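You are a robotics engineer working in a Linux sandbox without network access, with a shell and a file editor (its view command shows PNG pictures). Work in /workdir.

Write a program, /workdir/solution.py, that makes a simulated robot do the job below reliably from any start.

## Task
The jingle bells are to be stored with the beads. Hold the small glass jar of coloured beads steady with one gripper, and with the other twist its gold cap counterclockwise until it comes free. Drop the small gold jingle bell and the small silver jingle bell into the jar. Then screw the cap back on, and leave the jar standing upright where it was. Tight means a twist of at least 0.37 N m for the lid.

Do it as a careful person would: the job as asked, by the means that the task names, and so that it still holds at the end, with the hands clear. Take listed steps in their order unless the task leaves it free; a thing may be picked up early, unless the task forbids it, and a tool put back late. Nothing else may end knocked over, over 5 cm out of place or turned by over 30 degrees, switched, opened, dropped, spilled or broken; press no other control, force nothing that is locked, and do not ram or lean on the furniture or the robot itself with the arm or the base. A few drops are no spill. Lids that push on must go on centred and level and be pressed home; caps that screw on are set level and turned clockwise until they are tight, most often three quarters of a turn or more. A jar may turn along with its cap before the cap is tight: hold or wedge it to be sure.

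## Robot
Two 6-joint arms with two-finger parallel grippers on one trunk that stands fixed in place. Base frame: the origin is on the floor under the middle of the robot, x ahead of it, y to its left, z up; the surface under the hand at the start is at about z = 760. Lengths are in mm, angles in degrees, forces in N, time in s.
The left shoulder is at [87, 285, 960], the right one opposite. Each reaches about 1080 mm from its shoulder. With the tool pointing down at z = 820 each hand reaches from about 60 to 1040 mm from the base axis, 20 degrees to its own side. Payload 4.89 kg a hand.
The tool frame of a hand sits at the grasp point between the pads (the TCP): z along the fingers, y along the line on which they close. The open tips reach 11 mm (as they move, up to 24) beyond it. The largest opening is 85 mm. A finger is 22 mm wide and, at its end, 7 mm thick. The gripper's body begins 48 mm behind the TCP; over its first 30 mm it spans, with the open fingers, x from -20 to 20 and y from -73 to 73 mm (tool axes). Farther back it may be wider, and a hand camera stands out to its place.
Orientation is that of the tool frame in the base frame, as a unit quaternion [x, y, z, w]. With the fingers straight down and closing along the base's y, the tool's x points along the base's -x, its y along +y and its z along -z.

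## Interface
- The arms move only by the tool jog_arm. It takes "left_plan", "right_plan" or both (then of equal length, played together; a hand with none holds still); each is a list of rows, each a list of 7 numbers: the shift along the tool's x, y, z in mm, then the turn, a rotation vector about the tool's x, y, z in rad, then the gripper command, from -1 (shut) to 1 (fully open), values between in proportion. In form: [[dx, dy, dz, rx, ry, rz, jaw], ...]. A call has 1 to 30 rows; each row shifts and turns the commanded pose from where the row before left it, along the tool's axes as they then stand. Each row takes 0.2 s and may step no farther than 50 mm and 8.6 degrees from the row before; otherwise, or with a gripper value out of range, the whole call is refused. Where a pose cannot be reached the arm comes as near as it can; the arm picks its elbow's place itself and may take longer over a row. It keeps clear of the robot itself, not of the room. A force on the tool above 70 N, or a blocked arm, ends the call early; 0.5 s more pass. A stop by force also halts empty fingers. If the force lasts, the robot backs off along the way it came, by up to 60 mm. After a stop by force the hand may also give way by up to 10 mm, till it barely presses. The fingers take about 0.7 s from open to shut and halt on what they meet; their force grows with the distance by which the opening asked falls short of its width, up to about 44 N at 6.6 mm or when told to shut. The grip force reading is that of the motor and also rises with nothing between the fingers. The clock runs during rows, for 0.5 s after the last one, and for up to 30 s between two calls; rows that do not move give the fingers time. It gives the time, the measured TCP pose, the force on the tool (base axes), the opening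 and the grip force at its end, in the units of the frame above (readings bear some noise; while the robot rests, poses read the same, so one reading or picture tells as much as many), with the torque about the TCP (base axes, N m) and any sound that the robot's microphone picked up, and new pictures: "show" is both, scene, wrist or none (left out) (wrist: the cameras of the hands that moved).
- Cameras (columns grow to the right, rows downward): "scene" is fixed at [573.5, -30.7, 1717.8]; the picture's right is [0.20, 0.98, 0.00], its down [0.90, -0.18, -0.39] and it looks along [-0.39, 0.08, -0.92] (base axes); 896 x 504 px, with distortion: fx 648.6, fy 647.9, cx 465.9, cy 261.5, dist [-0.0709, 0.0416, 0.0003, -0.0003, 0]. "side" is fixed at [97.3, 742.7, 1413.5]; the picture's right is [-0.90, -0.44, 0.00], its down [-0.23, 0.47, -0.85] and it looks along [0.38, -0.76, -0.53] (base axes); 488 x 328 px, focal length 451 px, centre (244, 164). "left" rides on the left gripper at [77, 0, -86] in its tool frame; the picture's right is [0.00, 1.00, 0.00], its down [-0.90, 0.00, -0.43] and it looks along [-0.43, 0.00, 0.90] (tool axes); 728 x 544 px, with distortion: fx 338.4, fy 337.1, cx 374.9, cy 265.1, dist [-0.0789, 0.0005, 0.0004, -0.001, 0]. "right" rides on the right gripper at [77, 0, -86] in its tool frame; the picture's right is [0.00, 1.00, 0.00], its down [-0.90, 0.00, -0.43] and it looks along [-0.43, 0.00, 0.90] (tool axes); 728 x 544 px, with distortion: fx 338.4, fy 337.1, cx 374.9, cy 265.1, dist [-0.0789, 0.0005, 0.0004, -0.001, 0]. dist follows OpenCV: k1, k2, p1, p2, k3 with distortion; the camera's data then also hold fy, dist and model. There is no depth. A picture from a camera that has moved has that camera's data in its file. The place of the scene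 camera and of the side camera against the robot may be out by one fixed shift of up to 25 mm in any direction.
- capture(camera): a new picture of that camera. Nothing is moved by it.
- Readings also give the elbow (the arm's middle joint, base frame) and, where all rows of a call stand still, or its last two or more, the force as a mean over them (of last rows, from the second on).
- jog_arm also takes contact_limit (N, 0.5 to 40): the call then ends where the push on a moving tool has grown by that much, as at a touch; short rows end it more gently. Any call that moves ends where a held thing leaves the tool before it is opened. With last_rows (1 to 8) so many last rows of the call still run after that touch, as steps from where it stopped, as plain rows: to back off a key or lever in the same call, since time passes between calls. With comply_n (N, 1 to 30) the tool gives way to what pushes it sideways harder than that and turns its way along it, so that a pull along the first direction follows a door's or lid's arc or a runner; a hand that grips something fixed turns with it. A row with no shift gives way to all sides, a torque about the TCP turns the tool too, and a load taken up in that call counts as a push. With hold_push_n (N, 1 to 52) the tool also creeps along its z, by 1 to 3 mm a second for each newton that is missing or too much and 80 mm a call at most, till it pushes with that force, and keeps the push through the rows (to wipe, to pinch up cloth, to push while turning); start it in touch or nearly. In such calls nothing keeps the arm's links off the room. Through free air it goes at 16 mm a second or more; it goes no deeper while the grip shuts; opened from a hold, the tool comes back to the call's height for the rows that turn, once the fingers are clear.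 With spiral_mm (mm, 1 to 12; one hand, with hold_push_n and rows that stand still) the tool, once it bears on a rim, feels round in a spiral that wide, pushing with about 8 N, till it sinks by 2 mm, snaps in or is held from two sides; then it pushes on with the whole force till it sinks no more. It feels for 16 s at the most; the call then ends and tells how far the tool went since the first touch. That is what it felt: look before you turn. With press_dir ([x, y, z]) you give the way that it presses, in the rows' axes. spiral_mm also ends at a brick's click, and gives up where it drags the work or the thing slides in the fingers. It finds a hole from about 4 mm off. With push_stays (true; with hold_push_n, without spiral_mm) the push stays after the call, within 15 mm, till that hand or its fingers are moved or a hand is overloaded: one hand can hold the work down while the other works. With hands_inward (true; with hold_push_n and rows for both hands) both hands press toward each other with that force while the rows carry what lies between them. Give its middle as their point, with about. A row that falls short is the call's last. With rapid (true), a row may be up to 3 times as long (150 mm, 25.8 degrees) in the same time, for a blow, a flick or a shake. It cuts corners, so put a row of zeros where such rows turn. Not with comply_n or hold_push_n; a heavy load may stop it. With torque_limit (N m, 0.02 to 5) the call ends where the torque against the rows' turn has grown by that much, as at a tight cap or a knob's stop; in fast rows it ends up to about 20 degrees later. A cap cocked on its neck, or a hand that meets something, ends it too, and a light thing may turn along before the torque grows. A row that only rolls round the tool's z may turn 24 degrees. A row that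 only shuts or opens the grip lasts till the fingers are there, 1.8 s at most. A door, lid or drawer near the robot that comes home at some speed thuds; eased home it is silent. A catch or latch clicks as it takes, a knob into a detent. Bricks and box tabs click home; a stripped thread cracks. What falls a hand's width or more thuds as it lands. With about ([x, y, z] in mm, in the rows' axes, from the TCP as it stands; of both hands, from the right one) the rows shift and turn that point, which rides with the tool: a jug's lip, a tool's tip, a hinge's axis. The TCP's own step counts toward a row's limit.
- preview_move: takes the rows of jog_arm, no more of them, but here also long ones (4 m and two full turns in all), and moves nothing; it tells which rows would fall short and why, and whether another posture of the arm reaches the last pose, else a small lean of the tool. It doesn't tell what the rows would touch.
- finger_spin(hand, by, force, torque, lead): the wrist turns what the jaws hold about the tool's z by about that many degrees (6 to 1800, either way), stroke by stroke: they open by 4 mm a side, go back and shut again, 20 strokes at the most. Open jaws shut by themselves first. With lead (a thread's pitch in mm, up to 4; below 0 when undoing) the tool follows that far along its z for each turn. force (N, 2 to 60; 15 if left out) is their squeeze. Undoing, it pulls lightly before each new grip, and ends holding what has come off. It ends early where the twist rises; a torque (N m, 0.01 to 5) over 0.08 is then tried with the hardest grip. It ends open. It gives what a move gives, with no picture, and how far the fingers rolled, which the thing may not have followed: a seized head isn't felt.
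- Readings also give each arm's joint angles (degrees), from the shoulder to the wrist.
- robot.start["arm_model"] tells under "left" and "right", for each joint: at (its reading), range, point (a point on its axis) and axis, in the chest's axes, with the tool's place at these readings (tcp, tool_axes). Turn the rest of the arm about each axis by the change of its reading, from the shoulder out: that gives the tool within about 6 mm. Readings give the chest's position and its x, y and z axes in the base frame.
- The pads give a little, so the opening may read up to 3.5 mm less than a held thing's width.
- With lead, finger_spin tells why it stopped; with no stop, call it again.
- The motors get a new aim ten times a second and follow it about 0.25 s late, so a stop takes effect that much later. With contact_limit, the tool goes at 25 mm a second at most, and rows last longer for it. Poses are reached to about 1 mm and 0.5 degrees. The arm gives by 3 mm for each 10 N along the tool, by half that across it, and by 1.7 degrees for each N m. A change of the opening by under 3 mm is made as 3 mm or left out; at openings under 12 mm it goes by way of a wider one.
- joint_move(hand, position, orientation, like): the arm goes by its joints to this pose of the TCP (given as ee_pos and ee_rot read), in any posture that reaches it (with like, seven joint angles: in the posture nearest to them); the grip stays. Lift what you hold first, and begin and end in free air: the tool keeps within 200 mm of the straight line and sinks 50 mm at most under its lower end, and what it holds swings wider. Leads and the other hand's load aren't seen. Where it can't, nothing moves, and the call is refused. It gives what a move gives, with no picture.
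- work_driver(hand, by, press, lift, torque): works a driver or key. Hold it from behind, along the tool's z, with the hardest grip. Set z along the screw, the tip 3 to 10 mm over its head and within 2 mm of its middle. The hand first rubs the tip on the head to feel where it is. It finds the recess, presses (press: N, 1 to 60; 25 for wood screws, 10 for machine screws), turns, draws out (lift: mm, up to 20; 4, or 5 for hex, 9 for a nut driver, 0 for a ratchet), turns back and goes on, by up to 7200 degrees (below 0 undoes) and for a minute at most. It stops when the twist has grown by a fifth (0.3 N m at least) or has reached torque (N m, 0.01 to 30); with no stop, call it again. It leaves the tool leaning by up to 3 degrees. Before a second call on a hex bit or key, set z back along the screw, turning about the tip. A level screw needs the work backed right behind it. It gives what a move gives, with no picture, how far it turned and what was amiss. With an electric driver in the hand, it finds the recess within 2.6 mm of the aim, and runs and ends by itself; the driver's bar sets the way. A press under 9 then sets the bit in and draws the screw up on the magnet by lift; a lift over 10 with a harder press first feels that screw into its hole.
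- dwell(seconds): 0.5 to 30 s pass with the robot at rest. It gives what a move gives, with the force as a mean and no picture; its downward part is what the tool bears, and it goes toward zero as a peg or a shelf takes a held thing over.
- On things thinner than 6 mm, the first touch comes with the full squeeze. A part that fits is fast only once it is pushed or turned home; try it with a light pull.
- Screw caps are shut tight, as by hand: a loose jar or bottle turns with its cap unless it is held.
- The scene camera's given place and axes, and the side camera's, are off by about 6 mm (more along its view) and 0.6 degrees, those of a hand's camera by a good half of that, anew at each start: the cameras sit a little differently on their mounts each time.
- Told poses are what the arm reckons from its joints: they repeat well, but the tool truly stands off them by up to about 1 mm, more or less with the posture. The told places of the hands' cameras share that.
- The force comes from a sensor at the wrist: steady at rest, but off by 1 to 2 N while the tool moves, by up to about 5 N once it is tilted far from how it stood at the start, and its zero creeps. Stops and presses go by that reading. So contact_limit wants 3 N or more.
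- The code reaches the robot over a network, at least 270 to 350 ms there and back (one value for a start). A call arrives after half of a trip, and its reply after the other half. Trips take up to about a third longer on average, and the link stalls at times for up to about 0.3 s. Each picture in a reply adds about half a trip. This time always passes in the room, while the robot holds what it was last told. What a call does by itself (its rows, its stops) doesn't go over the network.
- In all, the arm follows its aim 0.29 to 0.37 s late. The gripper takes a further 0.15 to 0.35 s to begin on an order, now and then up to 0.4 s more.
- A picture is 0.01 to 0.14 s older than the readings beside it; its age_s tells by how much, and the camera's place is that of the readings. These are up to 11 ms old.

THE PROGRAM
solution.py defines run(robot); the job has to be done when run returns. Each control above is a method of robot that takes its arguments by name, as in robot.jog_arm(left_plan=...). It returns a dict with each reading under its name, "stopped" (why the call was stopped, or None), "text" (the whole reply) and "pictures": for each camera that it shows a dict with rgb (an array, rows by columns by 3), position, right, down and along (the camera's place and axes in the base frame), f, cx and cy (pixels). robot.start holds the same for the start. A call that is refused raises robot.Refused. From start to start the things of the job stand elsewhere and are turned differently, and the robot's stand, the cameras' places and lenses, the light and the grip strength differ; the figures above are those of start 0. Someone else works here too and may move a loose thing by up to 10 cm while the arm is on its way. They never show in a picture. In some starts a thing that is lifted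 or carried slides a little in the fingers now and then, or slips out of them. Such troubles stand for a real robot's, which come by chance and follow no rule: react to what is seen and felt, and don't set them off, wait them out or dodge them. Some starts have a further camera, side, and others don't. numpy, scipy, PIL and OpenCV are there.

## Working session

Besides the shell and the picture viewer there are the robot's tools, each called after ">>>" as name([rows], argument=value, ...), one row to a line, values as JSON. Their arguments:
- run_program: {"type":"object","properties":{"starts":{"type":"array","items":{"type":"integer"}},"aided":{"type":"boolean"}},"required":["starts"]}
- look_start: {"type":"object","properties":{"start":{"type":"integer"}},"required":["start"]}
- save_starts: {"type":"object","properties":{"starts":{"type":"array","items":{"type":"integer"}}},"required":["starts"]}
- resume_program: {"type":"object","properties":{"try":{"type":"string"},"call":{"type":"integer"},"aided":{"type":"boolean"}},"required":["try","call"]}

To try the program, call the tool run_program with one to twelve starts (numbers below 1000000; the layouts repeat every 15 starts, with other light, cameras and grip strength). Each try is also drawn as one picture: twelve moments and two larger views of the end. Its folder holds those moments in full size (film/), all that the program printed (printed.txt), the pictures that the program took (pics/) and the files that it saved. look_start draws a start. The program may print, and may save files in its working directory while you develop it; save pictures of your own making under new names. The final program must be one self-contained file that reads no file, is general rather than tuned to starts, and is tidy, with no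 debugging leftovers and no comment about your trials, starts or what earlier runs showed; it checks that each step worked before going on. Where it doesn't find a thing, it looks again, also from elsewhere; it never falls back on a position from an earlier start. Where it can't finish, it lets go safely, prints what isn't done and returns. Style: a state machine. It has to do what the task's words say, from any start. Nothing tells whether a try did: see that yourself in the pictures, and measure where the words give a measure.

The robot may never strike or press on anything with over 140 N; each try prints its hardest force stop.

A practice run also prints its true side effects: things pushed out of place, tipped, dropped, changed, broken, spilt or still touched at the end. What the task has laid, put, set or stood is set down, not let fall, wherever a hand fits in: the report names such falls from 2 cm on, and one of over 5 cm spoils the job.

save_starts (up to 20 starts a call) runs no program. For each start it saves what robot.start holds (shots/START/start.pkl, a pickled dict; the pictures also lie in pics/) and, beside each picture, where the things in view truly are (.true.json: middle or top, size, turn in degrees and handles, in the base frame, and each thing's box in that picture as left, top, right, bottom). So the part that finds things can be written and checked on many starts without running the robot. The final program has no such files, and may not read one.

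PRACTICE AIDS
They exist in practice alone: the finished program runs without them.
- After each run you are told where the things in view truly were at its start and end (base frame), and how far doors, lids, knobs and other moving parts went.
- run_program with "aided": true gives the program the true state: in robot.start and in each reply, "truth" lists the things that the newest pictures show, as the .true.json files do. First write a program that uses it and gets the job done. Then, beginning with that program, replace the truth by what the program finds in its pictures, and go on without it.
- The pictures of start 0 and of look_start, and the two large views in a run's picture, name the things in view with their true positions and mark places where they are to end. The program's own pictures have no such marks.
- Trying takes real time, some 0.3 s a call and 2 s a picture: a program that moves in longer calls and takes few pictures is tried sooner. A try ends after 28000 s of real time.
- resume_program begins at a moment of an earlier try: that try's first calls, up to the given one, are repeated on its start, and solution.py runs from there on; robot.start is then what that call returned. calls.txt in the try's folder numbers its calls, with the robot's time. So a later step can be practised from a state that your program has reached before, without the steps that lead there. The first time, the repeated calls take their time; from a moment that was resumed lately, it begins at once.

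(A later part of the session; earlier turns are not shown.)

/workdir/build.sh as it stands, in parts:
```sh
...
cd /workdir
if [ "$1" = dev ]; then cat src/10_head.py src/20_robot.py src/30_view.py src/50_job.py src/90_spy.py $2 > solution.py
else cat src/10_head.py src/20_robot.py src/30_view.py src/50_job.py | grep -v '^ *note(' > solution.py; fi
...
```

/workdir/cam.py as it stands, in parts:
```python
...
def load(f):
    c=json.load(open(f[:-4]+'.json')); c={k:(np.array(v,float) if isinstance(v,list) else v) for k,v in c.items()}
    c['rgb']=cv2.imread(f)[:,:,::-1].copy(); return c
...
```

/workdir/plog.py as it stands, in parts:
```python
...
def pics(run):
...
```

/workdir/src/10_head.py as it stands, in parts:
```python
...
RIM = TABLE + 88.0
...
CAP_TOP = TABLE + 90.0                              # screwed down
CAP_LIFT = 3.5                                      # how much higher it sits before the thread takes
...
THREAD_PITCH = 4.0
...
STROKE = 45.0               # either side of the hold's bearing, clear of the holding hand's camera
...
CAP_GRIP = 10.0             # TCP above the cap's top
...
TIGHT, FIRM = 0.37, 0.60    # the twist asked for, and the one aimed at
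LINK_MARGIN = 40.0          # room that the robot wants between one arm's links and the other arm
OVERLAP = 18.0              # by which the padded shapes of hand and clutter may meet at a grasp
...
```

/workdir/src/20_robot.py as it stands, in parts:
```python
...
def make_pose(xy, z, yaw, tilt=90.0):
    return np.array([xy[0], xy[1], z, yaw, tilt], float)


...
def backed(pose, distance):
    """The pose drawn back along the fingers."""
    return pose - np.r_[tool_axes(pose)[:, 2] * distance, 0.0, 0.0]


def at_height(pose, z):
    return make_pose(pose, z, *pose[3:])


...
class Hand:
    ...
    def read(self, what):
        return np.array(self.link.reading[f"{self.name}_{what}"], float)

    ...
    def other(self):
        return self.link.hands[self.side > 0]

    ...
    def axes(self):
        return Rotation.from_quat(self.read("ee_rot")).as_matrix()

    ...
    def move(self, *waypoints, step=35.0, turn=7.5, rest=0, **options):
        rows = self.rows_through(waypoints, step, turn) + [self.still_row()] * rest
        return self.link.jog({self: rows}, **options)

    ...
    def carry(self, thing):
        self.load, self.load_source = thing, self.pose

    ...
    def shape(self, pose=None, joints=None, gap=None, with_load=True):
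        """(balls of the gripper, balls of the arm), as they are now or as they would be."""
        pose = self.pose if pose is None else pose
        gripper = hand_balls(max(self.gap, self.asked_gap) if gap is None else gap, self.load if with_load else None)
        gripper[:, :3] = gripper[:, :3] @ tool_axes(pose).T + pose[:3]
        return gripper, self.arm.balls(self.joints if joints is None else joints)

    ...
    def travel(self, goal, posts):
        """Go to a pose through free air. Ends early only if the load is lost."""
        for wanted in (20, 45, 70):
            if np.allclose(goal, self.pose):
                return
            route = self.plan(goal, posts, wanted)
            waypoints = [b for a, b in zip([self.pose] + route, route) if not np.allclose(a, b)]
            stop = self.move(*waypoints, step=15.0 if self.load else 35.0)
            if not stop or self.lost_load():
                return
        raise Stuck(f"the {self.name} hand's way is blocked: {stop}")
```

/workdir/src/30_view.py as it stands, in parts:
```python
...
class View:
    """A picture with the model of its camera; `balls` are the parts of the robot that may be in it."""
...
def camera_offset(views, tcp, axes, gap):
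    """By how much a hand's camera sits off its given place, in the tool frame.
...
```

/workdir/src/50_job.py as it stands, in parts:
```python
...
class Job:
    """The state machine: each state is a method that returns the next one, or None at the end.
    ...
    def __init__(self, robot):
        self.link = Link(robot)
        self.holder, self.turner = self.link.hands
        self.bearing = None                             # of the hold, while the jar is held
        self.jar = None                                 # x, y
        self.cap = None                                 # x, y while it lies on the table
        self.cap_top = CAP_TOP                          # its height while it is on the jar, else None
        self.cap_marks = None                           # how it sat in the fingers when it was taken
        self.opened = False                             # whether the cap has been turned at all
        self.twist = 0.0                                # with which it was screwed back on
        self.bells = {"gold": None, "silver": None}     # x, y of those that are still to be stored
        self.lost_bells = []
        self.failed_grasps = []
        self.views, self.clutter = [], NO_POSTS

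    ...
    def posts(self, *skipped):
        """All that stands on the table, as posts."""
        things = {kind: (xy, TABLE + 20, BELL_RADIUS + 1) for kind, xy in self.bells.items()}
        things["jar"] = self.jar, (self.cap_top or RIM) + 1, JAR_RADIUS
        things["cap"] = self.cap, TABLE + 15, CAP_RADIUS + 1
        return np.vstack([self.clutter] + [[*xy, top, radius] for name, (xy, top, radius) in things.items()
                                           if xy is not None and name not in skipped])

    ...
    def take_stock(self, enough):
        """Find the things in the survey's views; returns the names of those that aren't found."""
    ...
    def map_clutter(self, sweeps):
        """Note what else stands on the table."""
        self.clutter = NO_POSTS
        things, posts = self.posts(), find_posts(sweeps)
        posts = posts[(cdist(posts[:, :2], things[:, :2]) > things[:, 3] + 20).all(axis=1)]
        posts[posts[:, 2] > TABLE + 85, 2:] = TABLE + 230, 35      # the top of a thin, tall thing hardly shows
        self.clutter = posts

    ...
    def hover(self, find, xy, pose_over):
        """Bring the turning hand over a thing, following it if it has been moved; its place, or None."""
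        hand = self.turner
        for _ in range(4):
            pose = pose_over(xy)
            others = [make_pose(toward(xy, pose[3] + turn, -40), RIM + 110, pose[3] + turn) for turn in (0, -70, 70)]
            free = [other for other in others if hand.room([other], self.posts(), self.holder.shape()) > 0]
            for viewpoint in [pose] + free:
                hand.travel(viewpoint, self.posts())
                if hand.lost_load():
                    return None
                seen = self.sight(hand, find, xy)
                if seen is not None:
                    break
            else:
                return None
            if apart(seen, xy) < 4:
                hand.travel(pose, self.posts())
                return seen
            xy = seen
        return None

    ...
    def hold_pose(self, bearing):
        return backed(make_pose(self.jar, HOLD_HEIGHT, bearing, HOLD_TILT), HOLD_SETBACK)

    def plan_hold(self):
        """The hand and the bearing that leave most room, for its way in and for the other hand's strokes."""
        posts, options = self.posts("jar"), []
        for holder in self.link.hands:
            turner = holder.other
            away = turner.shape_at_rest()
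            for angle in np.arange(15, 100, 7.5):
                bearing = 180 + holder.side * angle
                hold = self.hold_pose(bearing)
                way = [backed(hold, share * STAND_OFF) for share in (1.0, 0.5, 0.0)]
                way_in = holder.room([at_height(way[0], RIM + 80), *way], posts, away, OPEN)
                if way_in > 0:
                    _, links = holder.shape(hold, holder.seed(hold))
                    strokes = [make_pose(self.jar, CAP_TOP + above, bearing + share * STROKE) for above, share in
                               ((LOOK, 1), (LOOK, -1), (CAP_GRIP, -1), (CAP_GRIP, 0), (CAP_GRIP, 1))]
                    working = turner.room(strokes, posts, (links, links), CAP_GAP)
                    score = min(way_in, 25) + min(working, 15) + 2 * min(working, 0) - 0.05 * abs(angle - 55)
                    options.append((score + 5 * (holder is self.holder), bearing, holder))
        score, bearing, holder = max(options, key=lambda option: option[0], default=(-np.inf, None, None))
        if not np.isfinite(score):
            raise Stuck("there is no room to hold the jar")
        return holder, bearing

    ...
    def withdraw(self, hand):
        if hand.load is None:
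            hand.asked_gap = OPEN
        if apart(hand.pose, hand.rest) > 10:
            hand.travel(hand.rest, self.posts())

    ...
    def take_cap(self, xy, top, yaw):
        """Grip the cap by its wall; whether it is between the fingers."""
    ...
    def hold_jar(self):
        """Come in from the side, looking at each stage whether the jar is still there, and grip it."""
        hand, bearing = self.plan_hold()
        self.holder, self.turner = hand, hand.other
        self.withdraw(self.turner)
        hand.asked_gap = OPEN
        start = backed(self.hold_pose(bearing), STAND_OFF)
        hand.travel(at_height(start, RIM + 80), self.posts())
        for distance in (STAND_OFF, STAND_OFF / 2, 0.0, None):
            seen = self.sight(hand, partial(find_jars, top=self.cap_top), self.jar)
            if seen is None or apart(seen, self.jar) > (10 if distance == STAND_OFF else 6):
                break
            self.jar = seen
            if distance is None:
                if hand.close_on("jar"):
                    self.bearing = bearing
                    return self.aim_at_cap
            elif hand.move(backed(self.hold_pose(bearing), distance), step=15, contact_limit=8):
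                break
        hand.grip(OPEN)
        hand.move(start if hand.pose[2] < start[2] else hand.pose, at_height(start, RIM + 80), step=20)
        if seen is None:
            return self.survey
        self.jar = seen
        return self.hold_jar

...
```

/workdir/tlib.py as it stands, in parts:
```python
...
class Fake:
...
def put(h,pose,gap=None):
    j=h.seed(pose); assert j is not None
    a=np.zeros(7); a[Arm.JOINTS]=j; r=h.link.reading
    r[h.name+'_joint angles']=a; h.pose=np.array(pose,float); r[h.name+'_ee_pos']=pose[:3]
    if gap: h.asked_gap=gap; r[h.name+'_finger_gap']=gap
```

```bash
cd /workdir; cat tmp/f1.py; cat tlib.py; cat kin.py | head -60
```

```text
FAULTS = {
 (354,61): [('slip','drop_bell',lambda d,z: d<90 and z>870), ('slip','park_cap',lambda d,z: d>70)],
 (397,154): [('slip','unscrew',lambda d,z: z>876), ('slip','drop_bell',lambda d,z: d<12), ('before','set_cap',on_rim(4,3))],
 (307,47): [('slip','park_cap',lambda d,z: d>95), ('slip','drop_bell',lambda d,z: d<30), ('before','fetch_cap',shift('jar',1.5,-1.5))],
 (228,-148): [('before','hold_jar',swap), ('before','hold_jar',shift('jar',60,-70)), ('before','pick_bell',shift('bell',70,60)), ('before','fetch_cap',shift('cap',-50,70))],
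 (283,97): [('before','hold_jar',shift('jar',-40,-85)), ('before','drop_bell',shift('jar',80,-50)), ('before','set_cap',shift('jar',-20,60)), ('slip','set_cap',lambda d,z: d<8)],
}
"""offline Job with a fake robot"""
import pickle,numpy as np
def note(*a): pass
exec(''.join(open(f'src/{f}.py').read() for f in('10_head','20_robot','30_view','50_job')))
class Fake:
    Refused=KeyError
    def __init__(s,n=0): s.start=pickle.load(open(f'shots/{n}/start.pkl','rb'))
def put(h,pose,gap=None):
    j=h.seed(pose); assert j is not None
    a=np.zeros(7); a[Arm.JOINTS]=j; r=h.link.reading
    r[h.name+'_joint angles']=a; h.pose=np.array(pose,float); r[h.name+'_ee_pos']=pose[:3]
    if gap: h.asked_gap=gap; r[h.name+'_finger_gap']=gap
import numpy as np, pickle
from scipy.spatial.transform import Rotation as Rot
def frame(az, tilt):
    a,t=np.radians(az),np.radians(tilt)
    z=np.array([np.cos(a)*np.cos(t),np.sin(a)*np.cos(t),-np.sin(t)])
    x=np.array([np.cos(a)*np.sin(t),np.sin(a)*np.sin(t),np.cos(t)])
    return np.column_stack([x,np.cross(z,x),z])
def rod(a,t):
    K=np.array([[0,-a[2],a[1]],[a[2],0,-a[0]],[-a[1],a[0],0]])
    return np.eye(3)+np.sin(t)*K+(1-np.cos(t))*K@K
class Arm:
    def __init__(s,start,h):
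        m=start['arm_model'][h]; idx=[0,1,3,4,5,6]
        o=np.array(start['chest position'])
        s.q0=np.array(m['at'])[idx]; s.rng=np.array(m['range'])[idx]
        s.pt=np.array(m['point'])[idx]+o; s.ax=np.array(m['axis'])[idx]; s.ax/=np.linalg.norm(s.ax,axis=1)[:,None]
        s.tcp=np.array(m['tcp'])+o; s.R=np.array(m['tool_axes']).T
    def fk(s,q):
        R=np.eye(3);t=np.zeros(3);P=[];A=[]
        for i in range(6):
            P.append(R@s.pt[i]+t);A.append(R@s.ax[i])
            Ri=rod(s.ax[i],np.radians(q[i]-s.q0[i]))
            t=t+R@(s.pt[i]-Ri@s.pt[i]);R=R@Ri
        return R@s.tcp+t,R@s.R,np.array(P),np.array(A)
    def ik(s,p,R,q):
        q=np.array(q,float)
        for it in range(60):
            pp,RR,P,A=s.fk(q)
            e=np.r_[(p-pp)/300,Rot.from_matrix(R@RR.T).as_rotvec()]
            if np.linalg.norm(e)<1e-4: return q
            J=np.vstack([np.cross(A,pp-P).T/300,A.T])
            d=np.linalg.solve(J.T@J+1e-5*np.eye(6),J.T@e)
            q+=np.degrees(d*min(1,0.3/np.abs(d).max()))
        return None
    def track(s,q,p1,R1,n=12):
        p0,R0,_,_=s.fk(q); rv=Rot.from_matrix(R0.T@R1).as_rotvec()
        for k in range(1,n+1):
            q=s.ik(p0+(p1-p0)*k/n,R0@Rot.from_rotvec(rv*k/n).as_matrix(),q)
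            if q is None: return None
        return q
```

```bash
cd /workdir; python3 - <<'E'
import re
p='src/50_job.py'; s=open(p).read()
def rep(a,b):
    global s
    assert s.count(a)==1,(s.count(a),a)
    s=s.replace(a,b)
rep('''        self.failed_grasps = []
''','''        self.failed_grasps, self.failed_holds = [], []
''')
rep('''                    options.append((score + 5 * (holder is self.holder), bearing, holder))
''','''                    failures = sum(abs(bearing - failed) < 12 for failed in self.failed_holds)
                    options.append((score + 5 * (holder is self.holder) - 20 * failures, bearing, holder))
''')
rep('''        hand.travel(at_height(start, RIM + 80), self.posts())
        for distance in''','''        try:
            hand.travel(at_height(start, RIM + 80), self.posts())
        except Stuck:
            self.failed_holds.append(bearing)
            self.withdraw(hand)
            return self.hold_jar
        for distance in''')
rep('''            elif hand.move(backed(self.hold_pose(bearing), distance), step=15, contact_limit=8):
                break
''','''            elif hand.move(backed(self.hold_pose(bearing), distance), step=15, contact_limit=8):
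                self.failed_holds.append(bearing)
                break
''')
rep('''        hand = self.turner
        self.opened, self.twist = True, 0.0
        for _ in range(12):
            if not self.take_cap(self.jar, self.cap_top, self.bearing - STROKE):
                break
            self.cap_top += np.clip(CAP_TOP + CAP_LIFT + 1 - self.cap_top, 0, THREAD_PITCH * STROKE / 180)
            end = make_pose(self.jar, self.cap_top + CAP_GRIP, self.bearing + STROKE)
            hand.move(end, rest=2)
            hand.carry("cap")
''','''        hand, start = self.turner, self.bearing - STROKE
        first = [0.0] if self.opened else []        # a cap that was turned before may already be free
        self.opened, self.twist = True, 0.0
        for turn in first + [2 * STROKE] * 12:
            if not self.take_cap(self.jar, self.cap_top, start):
                break
            self.cap_top += np.clip(CAP_TOP + CAP_LIFT + 1 - self.cap_top, 0, THREAD_PITCH * turn / 360)
            hand.move(make_pose(self.jar, self.cap_top + CAP_GRIP, start + turn), rest=2, torque_limit=MOST_TWIST)
            end = hand.pose
            hand.carry("cap")
''')
open(p,'w').write(s)
p='src/10_head.py'; s=open(p).read()
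rep('''LINK_MARGIN =''','''MOST_TWIST = 1.3            # beyond which the jar would turn in the holding hand
LINK_MARGIN =''')
open(p,'w').write(s)
p='src/20_robot.py'; s=open(p).read()
rep('for wanted in (20, 45, 70):','for wanted in (10 if self.load else 20, 45, 70):')
open(p,'w').write(s)
E
./build.sh dev
```

```text
(no output)
```

>>> run_program(starts=[45,46,47,48,49,50,51,52,53,54,55,56], aided=true)

```text
start 45: the simulator could not run this start; take another

start 46: the program ran to its end; ended at 392 s after 156 calls; force stops 0; side effects: none; picture: runs/014_start46/film.png
truly, at the start (base frame, mm): bead jar middle [397.0, 154.0, 804.0], turned -45.0 degrees; jingle bell middle [369.0, -10.0, 770.0], turned -97.0 degrees; jingle bell middle [340.0, 54.0, 770.0], turned -64.0 degrees; yarn ball middle [629.0, 629.0, 806.0], turned 110.0 degrees; yarn end middle [687.0, 602.0, 776.0]; lid middle [397.0, 154.0, 844.0], turned -45.0 degrees; bead bowl middle [667.0, -50.0, 783.0], turned 90.0 degrees; ornament stand middle [572.0, -230.0, 864.0], turned 90.0 degrees; pipe cleaner middle [603.0, 228.0, 763.0]; pipe cleaner middle [632.0, 227.0, 763.0]
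truly, at the end (base frame, mm): bead jar middle [398.0, 152.0, 804.0], turned -45.0 degrees; jingle bell middle [393.0, 140.0, 790.0], turned 46.0 degrees; jingle bell middle [409.0, 153.0, 794.0], turned -96.0 degrees; sponge middle [550.0, -500.0, 776.0]; star ornament middle [536.0, -395.0, 762.0], turned 110.0 degrees; yarn ball middle [629.0, 629.0, 806.0], turned 110.0 degrees; lid middle [398.0, 152.0, 844.0], turned 7.0 degrees; ornament stand middle [572.0, -230.0, 864.0], turned 90.0 degrees; rubber stamp middle [720.0, -380.0, 799.0], turned 158.0 degrees
Both bells are in the jar, and its cap is on with 0.64 N m.
OPEN BELL BELL CAP CLOSE

start 47: the program ran to its end; ended at 410 s after 164 calls; force stops 0; side effects: none; picture: runs/014_start47/film.png
truly, at the start (base frame, mm): bead jar middle [307.0, 48.0, 804.0], turned -154.0 degrees; jingle bell middle [367.0, -218.0, 770.0], turned -112.0 degrees; jingle bell middle [323.0, -33.0, 770.0], turned 11.0 degrees; rubber stamp middle [770.0, -330.0, 799.0], turned 158.0 degrees; star ornament middle [586.0, -345.0, 762.0], turned 110.0 degrees; sponge middle [600.0, -450.0, 776.0]; ornament stand middle [622.0, -180.0, 864.0], turned 90.0 degrees; gift box lid middle [770.0, -180.0, 769.0], turned 93.0 degrees; ink pad middle [770.0, -450.0, 768.0], turned 90.0 degrees; gift box middle [890.0, -180.0, 795.0], turned 90.0 degrees; lid middle [307.0, 48.0, 844.0], turned -154.0 degrees; bead bowl middle [694.0, 0.0, 783.0], turned 90.0 degrees; ruled index card middle [940.0, -400.0, 761.0], turned 79.0 degrees; pipe cleaner middle [653.0, 278.0, 763.0]; pipe cleaner middle [682.0, 278.0, 763.0]
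truly, at the end (base frame, mm): bead jar middle [307.0, 48.0, 804.0], turned -153.0 degrees; jingle bell middle [297.0, 57.0, 790.0], turned 176.0 degrees; jingle bell middle [322.0, 41.0, 795.0], turned 126.0 degrees; sponge middle [600.0, -450.0, 776.0]; star ornament middle [586.0, -345.0, 762.0], turned 110.0 degrees; pipe cleaner middle [653.0, 278.0, 763.0]
Both bells are in the jar, and its cap is on with 0.62 N m.
OPEN BELL BELL CAP CLOSE

start 48: the simulator could not run this start; take another

start 49: the program ran to its end; ended at 468 s after 168 calls; force stops 0; side effects: none; picture: runs/014_start49/film.png
truly, at the start (base frame, mm): bead jar middle [397.0, 225.0, 804.0], turned -76.0 degrees; jingle bell middle [297.0, -220.0, 770.0], turned 47.0 degrees; jingle bell middle [344.0, -139.0, 770.0], turned 157.0 degrees; bead bowl middle [550.0, -91.0, 783.0], turned 90.0 degrees; ornament stand middle [572.0, -230.0, 864.0], turned 90.0 degrees; lid middle [397.0, 225.0, 844.0], turned -76.0 degrees; gift box lid middle [720.0, -230.0, 769.0], turned 93.0 degrees; mini pom-pom middle [758.0, -35.0, 771.0], turned 105.0 degrees; mini pom-pom middle [766.0, -20.0, 771.0], turned 126.0 degrees; mini pom-pom middle [776.0, -39.0, 771.0], turned 110.0 degrees; mini pom-pom middle [783.0, -22.0, 771.0], turned 94.0 degrees; mini pom-pom middle [777.0, -6.0, 771.0], turned 152.0 degrees; mini pom-pom middle [797.0, -62.0, 771.0], turned 127.0 degrees; pom-pom tray middle [790.0, -45.0, 771.0], turned 90.0 degrees; mini pom-pom middle [796.0, -34.0, 771.0], turned 133.0 degrees; mini pom-pom middle [795.0, -9.0, 771.0], turned 148.0 degrees
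truly, at the end (base frame, mm): bead jar middle [395.0, 227.0, 804.0], turned -79.0 degrees; jingle bell middle [383.0, 220.0, 790.0], turned -173.0 degrees; jingle bell middle [410.0, 226.0, 797.0], turned -65.0 degrees; sponge middle [550.0, -500.0, 776.0]; lid middle [395.0, 227.0, 844.0], turned 10.0 degrees; star ornament middle [536.0, -395.0, 762.0], turned 110.0 degrees; yarn ball middle [629.0, 629.0, 806.0], turned 110.0 degrees; ornament stand middle [572.0, -230.0, 864.0], turned 90.0 degrees; rubber stamp middle [720.0, -380.0, 799.0], turned 158.0 degrees
truly, parts that move: brown first winding arch turns from 0 (shut) to 120 (open) degrees: 0 at the start, 0 to 0 on the way, 0 at the end
Both bells are in the jar, and its cap is on with 0.64 N m.
OPEN BELL BELL CAP CLOSE

start 50: the simulator could not run this start; take another

start 51: the program ran to its end; ended at 423 s after 157 calls; force stops 0; side effects: none; picture: runs/014_start51/film.png
truly, at the start (base frame, mm): bead jar middle [283.0, 97.0, 804.0], turned -104.0 degrees; jingle bell middle [322.0, -87.0, 770.0], turned 0.0 degrees; jingle bell middle [441.0, -29.0, 770.0], turned 132.0 degrees; pipe cleaner middle [603.0, 378.0, 763.0]; pipe cleaner middle [632.0, 377.0, 763.0]; ornament stand middle [572.0, -80.0, 864.0], turned 90.0 degrees; coiling dowel middle [685.0, 330.0, 765.0], turned 94.0 degrees; star ornament middle [536.0, -245.0, 762.0], turned 110.0 degrees; rubber stamp middle [720.0, -230.0, 799.0], turned 158.0 degrees; sponge middle [550.0, -350.0, 776.0]; gift box lid middle [720.0, -80.0, 769.0], turned 93.0 degrees; wooden base middle [770.0, 290.0, 765.0], turned 90.0 degrees; bead bowl middle [550.0, 71.0, 783.0], turned 90.0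 degrees; ink pad middle [720.0, -350.0, 768.0], turned 90.0 degrees
truly, at the end (base frame, mm): bead jar middle [284.0, 95.0, 804.0], turned -104.0 degrees; jingle bell middle [274.0, 94.0, 791.0], turned -114.0 degrees; jingle bell middle [286.0, 107.0, 795.0], turned 174.0 degrees; sponge middle [550.0, -350.0, 776.0]; pipe cleaner middle [603.0, 378.0, 763.0]; pipe cleaner middle [632.0, 377.0, 763.0]; star ornament middle [536.0, -245.0, 762.0], turned 110.0 degrees; coiling dowel middle [685.0, 330.0, 765.0], turned 94.0 degrees
Both bells are in the jar, and its cap is on with 0.65 N m.
OPEN BELL BELL CAP CLOSE

start 52: the program ran to its end; ended at 439 s after 161 calls; force stops 0; side effects: none; picture: runs/014_start52/film.png
truly, at the start (base frame, mm): bead jar middle [411.0, 141.0, 804.0], turned 95.0 degrees; jingle bell middle [441.0, -73.0, 770.0], turned 101.0 degrees; jingle bell middle [246.0, -248.0, 770.0], turned -92.0 degrees; pipe cleaner middle [632.0, 227.0, 763.0]; pipe cleaner middle [603.0, 228.0, 763.0]; ornament stand middle [572.0, -230.0, 864.0], turned 90.0 degrees; coiling dowel middle [685.0, 180.0, 765.0], turned 94.0 degrees; bead bowl middle [599.0, -50.0, 783.0], turned 90.0 degrees; lid middle [411.0, 141.0, 844.0], turned 95.0 degrees; star ornament middle [536.0, -395.0, 762.0], turned 110.0 degrees; gift box lid middle [720.0, -230.0, 769.0], turned 93.0 degrees; yarn ball middle [629.0, 629.0, 806.0], turned 110.0 degrees; wooden base middle [770.0, 140.0, 765.0], turned 90.0 degrees; yarn end middle [687.0, 602.0, 776.0]; brown first winding arch middle [892.0, 300.0, 769.0], turned to 0.0 degrees (shut 0.0, open 120.0); pom-pom maker middle [908.0, 303.0, 771.0], turned 110.0 degrees
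truly, at the end (base frame, mm): bead jar middle [411.0, 139.0, 804.0], turned 96.0 degrees; jingle bell middle [420.0, 147.0, 791.0], turned 105.0 degrees; jingle bell middle [414.0, 128.0, 797.0], turned -10.0 degrees; sponge middle [550.0, -500.0, 776.0]; star ornament middle [536.0, -395.0, 762.0], turned 110.0 degrees; yarn ball middle [629.0, 629.0, 806.0], turned 110.0 degrees; lid middle [411.0, 139.0, 844.0], turned 150.0 degrees; ornament stand middle [572.0, -230.0, 864.0], turned 90.0 degrees; yarn end middle [687.0, 602.0, 776.0]; rubber stamp middle [720.0, -380.0, 799.0], turned 158.0 degrees
truly, parts that move: brown first winding arch turns from 0 (shut) to 120 (open) degrees: 0 at the start, 0 to 0 on the way, 0 at the end
Both bells are in the jar, and its cap is on with 0.67 N m.
OPEN BELL BELL CAP CLOSE

start 53: the program ran to its end; ended at 396 s after 155 calls; force stops 0; side effects: none; picture: runs/014_start53/film.png
truly, at the start (base frame, mm): bead jar middle [293.0, -21.0, 804.0], turned -95.0 degrees; jingle bell middle [310.0, 34.0, 770.0], turned -179.0 degrees; jingle bell middle [419.0, -70.0, 770.0], turned 123.0 degrees; ornament stand middle [622.0, -180.0, 864.0], turned 90.0 degrees; star ornament middle [586.0, -345.0, 762.0], turned 110.0 degrees; rubber stamp middle [770.0, -330.0, 799.0], turned 158.0 degrees; sponge middle [600.0, -450.0, 776.0]; pipe cleaner middle [653.0, 278.0, 763.0]; gift box lid middle [770.0, -180.0, 769.0], turned 93.0 degrees; pipe cleaner middle [682.0, 277.0, 763.0]; bead bowl middle [501.0, 0.0, 783.0], turned 90.0 degrees; coiling dowel middle [735.0, 230.0, 765.0], turned 94.0 degrees; lid middle [293.0, -21.0, 844.0], turned -95.0 degrees; ink pad middle [770.0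, -450.0, 768.0], turned 90.0 degrees; gift box middle [890.0, -180.0, 795.0], turned 90.0 degrees; wooden base middle [820.0, 190.0, 765.0], turned 90.0 degrees
truly, at the end (base frame, mm): bead jar middle [289.0, -20.0, 804.0], turned -97.0 degrees; jingle bell middle [279.0, -24.0, 790.0], turned 46.0 degrees; jingle bell middle [295.0, -6.0, 796.0], turned -125.0 degrees; sponge middle [600.0, -450.0, 776.0]; star ornament middle [586.0, -345.0, 762.0], turned 110.0 degrees; pipe cleaner middle [653.0, 278.0, 763.0]
Both bells are in the jar, and its cap is on with 0.64 N m.
OPEN BELL BELL CAP CLOSE

start 54: the program ran to its end; ended at 412 s after 158 calls; force stops 0; side effects: none; picture: runs/014_start54/film.png
truly, at the start (base frame, mm): bead jar middle [314.0, 204.0, 804.0], turned -146.0 degrees; jingle bell middle [248.0, -39.0, 770.0], turned -156.0 degrees; jingle bell middle [504.0, 57.0, 770.0], turned -161.0 degrees; bead bowl middle [600.0, -33.0, 783.0], turned 90.0 degrees; ornament stand middle [622.0, -180.0, 864.0], turned 90.0 degrees; lid middle [314.0, 204.0, 844.0], turned -146.0 degrees; mini pom-pom middle [808.0, 15.0, 771.0], turned 105.0 degrees; mini pom-pom middle [816.0, 30.0, 771.0], turned 126.0 degrees; mini pom-pom middle [826.0, 11.0, 771.0], turned 110.0 degrees; mini pom-pom middle [827.0, 44.0, 771.0], turned 152.0 degrees; mini pom-pom middle [833.0, 28.0, 771.0], turned 94.0 degrees; gift box lid middle [770.0, -180.0, 769.0], turned 93.0 degrees; pom-pom tray middle [840.0, 5.0, 771.0], turned 90.0 degrees; coiling dowel middle [735.0, 230.0, 765.0], turned 94.0 degrees; mini pom-pom middle [846.0, 16.0, 771.0], turned 133.0 degrees; mini pom-pom middle [845.0, 41.0, 771.0], turned 148.0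 degrees
truly, at the end (base frame, mm): bead jar middle [316.0, 203.0, 804.0], turned -144.0 degrees; jingle bell middle [307.0, 209.0, 791.0], turned 124.0 degrees; jingle bell middle [331.0, 208.0, 796.0], turned -37.0 degrees; sponge middle [600.0, -450.0, 776.0]; lid middle [316.0, 203.0, 844.0], turned -48.0 degrees; star ornament middle [586.0, -345.0, 762.0], turned 110.0 degrees; yarn ball middle [679.0, 679.0, 806.0], turned 110.0 degrees
Both bells are in the jar, and its cap is on with 0.65 N m.
OPEN BELL BELL CAP CLOSE

start 55: the program ran to its end; ended at 425 s after 160 calls; force stops 0; side effects: none; picture: runs/014_start55/film.png
truly, at the start (base frame, mm): bead jar middle [468.0, 157.0, 804.0], turned -90.0 degrees; jingle bell middle [326.0, -118.0, 770.0], turned -147.0 degrees; jingle bell middle [325.0, -5.0, 770.0], turned 143.0 degrees; lid middle [468.0, 157.0, 844.0], turned -91.0 degrees; pipe cleaner middle [653.0, 278.0, 763.0]; pipe cleaner middle [682.0, 277.0, 763.0]; ornament stand middle [622.0, -180.0, 864.0], turned 90.0 degrees; bead bowl middle [497.0, 0.0, 783.0], turned 90.0 degrees; coiling dowel middle [735.0, 230.0, 765.0], turned 94.0 degrees; gift box lid middle [770.0, -180.0, 769.0], turned 93.0 degrees; yarn ball middle [679.0, 679.0, 806.0], turned 110.0 degrees; star ornament middle [586.0, -345.0, 762.0], turned 110.0 degrees
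truly, at the end (base frame, mm): bead jar middle [467.0, 157.0, 804.0], turned -91.0 degrees; jingle bell middle [456.0, 155.0, 791.0], turned 174.0 degrees; jingle bell middle [463.0, 169.0, 797.0], turned 173.0 degrees; sponge middle [600.0, -450.0, 776.0]; star ornament middle [586.0, -345.0, 762.0], turned 110.0 degrees; lid middle [467.0, 157.0, 844.0], turned 2.0 degrees; yarn ball middle [679.0, 679.0, 806.0], turned 110.0 degrees
Both bells are in the jar, and its cap is on with 0.63 N m.
OPEN BELL BELL CAP CLOSE

start 56: the program did not end by itself; ended at 12 s after 12 calls; force stops 0; side effects: none; picture: runs/014_start56/film.png
truly, at the start (base frame, mm): bead jar middle [418.0, 203.0, 804.0], turned 165.0 degrees; jingle bell middle [291.0, 136.0, 770.0], turned -6.0 degrees; jingle bell middle [318.0, 49.0, 770.0], turned -73.0 degrees; lid middle [418.0, 203.0, 844.0], turned 165.0 degrees; yarn ball middle [629.0, 679.0, 806.0], turned 110.0 degrees; yarn end middle [687.0, 652.0, 776.0]; bead bowl middle [667.0, 0.0, 783.0], turned 90.0 degrees
truly, at the end (base frame, mm): bead jar middle [418.0, 203.0, 804.0], turned 165.0 degrees; jingle bell middle [291.0, 136.0, 770.0], turned -6.0 degrees; jingle bell middle [318.0, 49.0, 770.0], turned -73.0 degrees; lid middle [418.0, 203.0, 844.0], turned 165.0 degrees; ornament stand middle [572.0, -180.0, 864.0], turned 90.0 degrees; pipe cleaner middle [603.0, 278.0, 763.0]; star ornament middle [536.0, -345.0, 762.0], turned 110.0 degrees
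```

```bash
cd /workdir; ls runs/014_start56; cat runs/014_start56/printed.txt | tail -30; cat runs/014_start56/log.txt; tail -5 runs/014_start56/calls.txt; python3 chk.py runs/014_start{46,47,49,51,52,53,54,55}; free -m; nproc; uptime
```

```text
calls.txt
film
film.png
log.txt
piclog.jsonl
pics
printed.txt
solution.py
== survey
 #1 3s l n11 [469.8, 199.6, 1079.9] yaw 180.0 F [0.3, 0.4, 0.0] T [-0.05, 0.05, 0.01] gap 85.1 
 #1 3s r n11 [469.9, -139.1, 1080.3] yaw 180.0 F [0.2, 0.6, 0.2] T [-0.11, 0.0, -0.03] gap 85.1 
 #4 6s l n4 [469.5, 290.5, 1080.5] yaw 180.0 F [0.3, -0.5, -0.1] T [0.11, 0.04, -0.01] gap 85.1 
 #4 6s r n4 [470.2, -49.7, 1080.4] yaw 180.0 F [0.1, -0.5, 0.5] T [0.05, -0.05, 0.01] gap 85.1 
 #7 9s l n6 [320.3, 289.4, 1079.8] yaw 180.0 F [0.7, -0.3, -0.1] T [0.06, 0.09, -0.01] gap 85.1 
 #7 9s r n6 [320.3, -50.0, 1080.3] yaw 180.0 F [0.6, 0.2, 0.4] T [-0.05, 0.04, -0.01] gap 85.1 
 #10 11s l n4 [319.5, 199.3, 1080.0] yaw 180.0 F [0.2, -0.1, -0.4] T [0.02, 0.04, -0.02] gap 85.1 
 #10 11s r n4 [320.0, -139.8, 1079.7] yaw 180.0 F [-0.1, 0.4, 0.4] T [-0.05, -0.02, -0.01] gap 85.1 
8 8.9 s capture
9 9.3 s capture
10 11.2 s jog_arm
11 11.4 s capture
12 11.9 s capture
014_start46 stock[[396,152],[369,-12],[340,52]]
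014_start47 stock[[306,47],[366,-221],[321,-35]]
014_start49 stock[[397,225],[299,-221],[344,-139]]
014_start51 stock[[284,96],[323,-88],[441,-31]]
014_start52 stock[[411,142],[440,-72],[244,-248]]
014_start53 stock[[293,-20],[310,35],[418,-69]]
014_start54 stock[[314,204],[248,-39],[503,56]]
014_start55 stock[[465,156],[324,-119],[322,-5]]
               total        used        free      shared  buff/cache   available
Mem:            3984         352        3669          13         173        3631
Swap:              0           0           0
2
 02:25:30 up  7:12,  0 users,  load average: 0.00, 0.61, 3.78
```

```bash
cd /workdir; dmesg 2>/dev/null | tail -5; cat /sys/fs/cgroup/memory.events /sys/fs/cgroup/memory.peak /sys/fs/cgroup/memory.max 2>/dev/null; ls runs/ | grep 014; ls runs/014_start56/pics; cat plog.py; wc -c runs/014_start56/printed.txt; ps aux --sort=-rss | head -5
```

```text
014_start45
014_start46
014_start47
014_start48
014_start49
014_start50
014_start51
014_start52
014_start53
014_start54
014_start55
014_start56
000_left.json
000_left.png
000_right.json
000_right.png
000_scene.json
000_scene.png
000_side.json
000_side.png
002_left.json
002_left.png
003_right.json
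003_right.png
006_left.json
006_left.png
007_right.json
007_right.png
009_left.json
009_left.png
010_right.json
010_right.png
013_left.json
013_left.png
014_right.json
014_right.png
import json, glob, numpy as np
from cam import load
from scipy.spatial.transform import Rotation
def pics(run):
    out=[]
    files={c:sorted(glob.glob(f'{run}/pics/*_{c}.png')) for c in ('left','right','scene','side')}
    for l in open(f'{run}/piclog.jsonl'):
        e=json.loads(l)
        if e['n']<len(files[e['cam']]):
            e['file']=files[e['cam']][e['n']]; out.append(e)
    return out
0 runs/014_start56/printed.txt
USER       PID %CPU %MEM    VSZ   RSS TTY      STAT START   TIME COMMAND
root         1  0.3  0.3  65556 13444 ?        S<Ll Dec26   1:22 /process_api --firecracker-init --addr 0.0.0.0:2024 --max-ws-buffer-size 32768 --block-local-connections --log-vsock-port 5002 --control-vsock-port 5001 --listen-vsock-port 2024 --tcp-readiness-only --auth-required
agent    18545  0.0  0.1   7112  4204 ?        R    02:25   0:00 ps aux --sort=-rss
agent      444  0.0  0.0   6276  3700 ?        Ss   Dec26   0:00 bash /dev/fd/3
```

```bash
cd /workdir; ls -la runs/014_start45 runs/014_start48 runs/014_start50 runs/014_start56; cat > t_mem.py <<'E'
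import sys,time,resource,glob,json
from tlib import *
from plog import pics
from cam import load
run=sys.argv[1]
job=Job(Fake(0))
shots={h:[] for h in job.link.hands}
P=[e for e in pics(run) if e['tag']=='survey'][:8]
for k in range(4):
    es=P[2*k:2*k+2]
    for e in es:
        h=[h for h in job.link.hands if h.name==e['cam']][0]
        put(h,make_pose(e['pos'],e['pos'][2],180)); 
    for e in es:
        h=[h for h in job.link.hands if h.name==e['cam']][0]
        shots[h].append((load(e['file']),np.vstack([h.shape(with_load=False)[0],*h.other.shape()])))
def rss(t): print(t,round(time.process_time(),1),'s',resource.getrusage(0).ru_maxrss//1024,'MB')
rss('load')
for h in shots:
    h.camera_offset=camera_offset([View(*s) for s in shots[h]],h.position,h.axes,h.gap); print(h.camera_offset)
rss('offset')
sw=[[View(*s,h.axes@h.camera_offset) for s in shots[h]] for h in shots]
job.views=sum(sw,[]); rss('views')
print(job.take_stock(1.1),job.jar,job.bells); rss('stock')
job.map_clutter(sw); rss('clutter'); print(len(job.clutter))
print(job.plan_hold()); rss('hold')
E
head -20 cam.py; python3 t_mem.py runs/014_start56; python3 t_mem.py runs/014_start55
```

```text
runs/014_start45:
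total 108
drwxr-xr-x  4 agent agent  4096 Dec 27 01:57 .
drwxr-xr-x 57 agent agent  4096 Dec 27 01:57 ..
drwxr-xr-x  2 agent agent  4096 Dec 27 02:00 .link
-rw-r--r--  1 agent agent   785 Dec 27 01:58 log.txt
-rw-r--r--  1 agent agent 12603 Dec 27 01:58 piclog.jsonl
drwxr-xr-x  2 agent agent  4096 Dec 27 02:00 pics
-rw-r--r--  1 agent agent     0 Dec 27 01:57 printed.txt
-rw-r--r--  1 agent agent 71597 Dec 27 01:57 solution.py

runs/014_start48:
total 108
drwxr-xr-x  4 agent agent  4096 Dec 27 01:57 .
drwxr-xr-x 57 agent agent  4096 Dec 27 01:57 ..
drwxr-xr-x  2 agent agent  4096 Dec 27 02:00 .link
-rw-r--r--  1 agent agent   786 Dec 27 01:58 log.txt
-rw-r--r--  1 agent agent 12695 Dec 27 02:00 piclog.jsonl
drwxr-xr-x  2 agent agent  4096 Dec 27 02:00 pics
-rw-r--r--  1 agent agent     0 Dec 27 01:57 printed.txt
-rw-r--r--  1 agent agent 71597 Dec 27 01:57 solution.py

runs/014_start50:
total 108
drwxr-xr-x  4 agent agent  4096 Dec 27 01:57 .
drwxr-xr-x 57 agent agent  4096 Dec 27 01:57 ..
drwxr-xr-x  2 agent agent  4096 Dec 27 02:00 .link
-rw-r--r--  1 agent agent   781 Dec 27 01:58 log.txt
-rw-r--r--  1 agent agent 12638 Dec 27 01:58 piclog.jsonl
drwxr-xr-x  2 agent agent  4096 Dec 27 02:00 pics
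-rw-r--r--  1 agent agent     0 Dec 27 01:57 printed.txt
-rw-r--r--  1 agent agent 71597 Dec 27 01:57 solution.py

runs/014_start56:
total 1040
drwxr-xr-x  4 agent agent   4096 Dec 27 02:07 .
drwxr-xr-x 57 agent agent   4096 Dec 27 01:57 ..
-rw-r--r--  1 agent agent    198 Jan  1  1970 calls.txt
drwxr-xr-x  2 agent agent   4096 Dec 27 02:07 film
-rw-r--r--  1 agent agent 954291 Jan  1  1970 film.png
-rw-r--r--  1 agent agent    789 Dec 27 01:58 log.txt
-rw-r--r--  1 agent agent  11929 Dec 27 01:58 piclog.jsonl
drwxr-xr-x  2 agent agent   4096 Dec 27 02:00 pics
-rw-r--r--  1 agent agent      0 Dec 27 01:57 printed.txt
-rw-r--r--  1 agent agent  71597 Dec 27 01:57 solution.py
import numpy as np, cv2, json
def load(f):
    c=json.load(open(f[:-4]+'.json')); c={k:(np.array(v,float) if isinstance(v,list) else v) for k,v in c.items()}
    c['rgb']=cv2.imread(f)[:,:,::-1].copy(); return c
def proj(c,P):
    P=np.asarray(P,float); d=P-c['position']; z=d@c['along']; x=d@c['right']/z; y=d@c['down']/z
    k1,k2,p1,p2,k3=c.get('dist',np.zeros(5)); r2=x*x+y*y; g=1+k1*r2+k2*r2**2+k3*r2**3
    u=x*g+2*p1*x*y+p2*(r2+2*x*x); v=y*g+p1*(r2+2*y*y)+2*p2*x*y
    return np.stack([c['f']*u+c['cx'],c.get('fy',c['f'])*v+c['cy']],-1)
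def rect(c,o,ex,ey,xr,yr,s):
    xs=np.arange(xr[0],xr[1],1/s); ys=np.arange(yr[0],yr[1],1/s)
    P=np.array(o)+xs[None,:,None]*np.array(ex)+ys[:,None,None]*np.array(ey)
    uv=proj(c,P).astype(np.float32)
    return cv2.remap(c['rgb'],uv[...,0],uv[...,1],cv2.INTER_CUBIC)
def grid(im,xr,yr,s,step=20):
    im=im.copy(); ov=im.copy()
    for x in range(int(np.ceil(xr[0]/step)*step),xr[1],step):
        cv2.line(ov,(int((x-xr[0])*s),0),(int((x-xr[0])*s),im.shape[0]),(0,255,0),1); cv2.putText(im,str(x),(int((x-xr[0])*s),10),0,0.35,(255,255,0),1)
    for y in range(int(np.ceil(yr[0]/step)*step),yr[1],step):
        cv2.line(ov,(0,int((y-yr[0])*s)),(im.shape[1],int((y-yr[0])*s)),(0,255,0),1); cv2.putText(im,str(y),(0,int((y-yr[0])*s)),0,0.35,(255,255,0),1)
load 0.7 s 104 MB
[-1.7  1.5  5.6]
[-2.1 -1.5 -5.8]
offset 1.3 s 246 MB
views 1.8 s 279 MB
[] [418.63977664 201.8165528 ] {'gold': array([292.8598778, 136.0407332]), 'silver': array([318.25415835,  49.6324852 ])}
stock 6.3 s 489 MB
clutter 11.7 s 489 MB
175
(<tlib.Hand object at 0x7f32c9956900>, np.float64(232.5))
hold 12.0 s 489 MB
load 0.7 s 105 MB
[ 0.2  4.5 -2.1]
[ 1.3  2.1 -4.9]
offset 1.3 s 246 MB
views 1.7 s 280 MB
[] [465.36890067 156.322361  ] {'gold': array([ 323.7858473 , -119.06610801]), 'silver': array([321.96789068,  -4.89559875])}
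stock 6.2 s 510 MB
clutter 11.6 s 510 MB
115
(<tlib.Hand object at 0x7fde34956900>, np.float64(232.5))
hold 11.7 s 510 MB
```

```bash
cd /workdir; for r in runs/010_* runs/014_*; do awk -v r=$r '/^== /{st=$2} /MOVED/{ if (st=="survey"||st=="hold_jar"||st=="aim_at_cap"||st=="measure_neck"||$2=="bead"&&$3=="bowl"||$2=="ornament") print r, st, $0}' $r/log.txt; done | cut -c1-150 | head -40; grep -h 'set_cap \[' runs/014_*/log.txt; grep -c 'stopped' runs/014_*/log.txt
```

```text
runs/010_start18 hold_jar    MOVED bead jar 0 [313.0, 204.0, 804.0] -> [311.0, 204.0, 804.0] tilt 0
runs/010_start18 hold_jar    MOVED jingle bell 0 [301.0, 205.0, 791.0] -> [298.0, 206.0, 791.0] tilt 66
runs/010_start18 hold_jar    MOVED lid 0 [313.0, 204.0, 847.0] -> [311.0, 204.0, 847.0] tilt 0
runs/014_start51 hold_jar    MOVED jingle bell 0 [272.0, 96.0, 791.0] -> [273.0, 94.0, 791.0] tilt 76
runs/014_start51 hold_jar    MOVED jingle bell 1 [284.0, 107.0, 796.0] -> [286.0, 106.0, 796.0] tilt 93
runs/014_start52 hold_jar    MOVED jingle bell 0 [422.0, 147.0, 791.0] -> [420.0, 147.0, 791.0] tilt 71
runs/014_start53 hold_jar    MOVED bead jar 0 [293.0, -21.0, 804.0] -> [290.0, -20.0, 804.0] tilt 0
runs/014_start53 hold_jar    MOVED jingle bell 1 [299.0, -8.0, 796.0] -> [296.0, -7.0, 796.0] tilt 99
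runs/014_start53 hold_jar    MOVED lid 0 [293.0, -21.0, 847.0] -> [290.0, -20.0, 847.0] tilt 0
runs/014_start54 hold_jar    MOVED bead jar 0 [314.0, 204.0, 804.0] -> [316.0, 203.0, 804.0] tilt 0
runs/014_start54 hold_jar    MOVED jingle bell 0 [305.0, 210.0, 791.0] -> [307.0, 209.0, 791.0] tilt 83
runs/014_start54 hold_jar    MOVED lid 0 [314.0, 204.0, 847.0] -> [316.0, 203.0, 847.0] tilt 0
set_cap [-0.02, 0.76] 1.0 0.1
set_cap [-0.77, 0.21] 0.82 0.17
set_cap [0.0, 0.56] 0.83 0.61
set_cap [0.65, -0.07] 0.78 0.28
set_cap [-0.46, 0.08] 0.75 0.8
set_cap [0.99, 0.74] 0.9 0.4
set_cap [0.04, -0.1] 0.68 0.69
set_cap [-0.54, 0.44] 1.0 0.18
runs/014_start45/log.txt:0
runs/014_start46/log.txt:3
runs/014_start47/log.txt:3
runs/014_start48/log.txt:0
runs/014_start49/log.txt:3
runs/014_start50/log.txt:0
runs/014_start51/log.txt:3
runs/014_start52/log.txt:3
runs/014_start53/log.txt:3
runs/014_start54/log.txt:3
runs/014_start55/log.txt:3
runs/014_start56/log.txt:0
```

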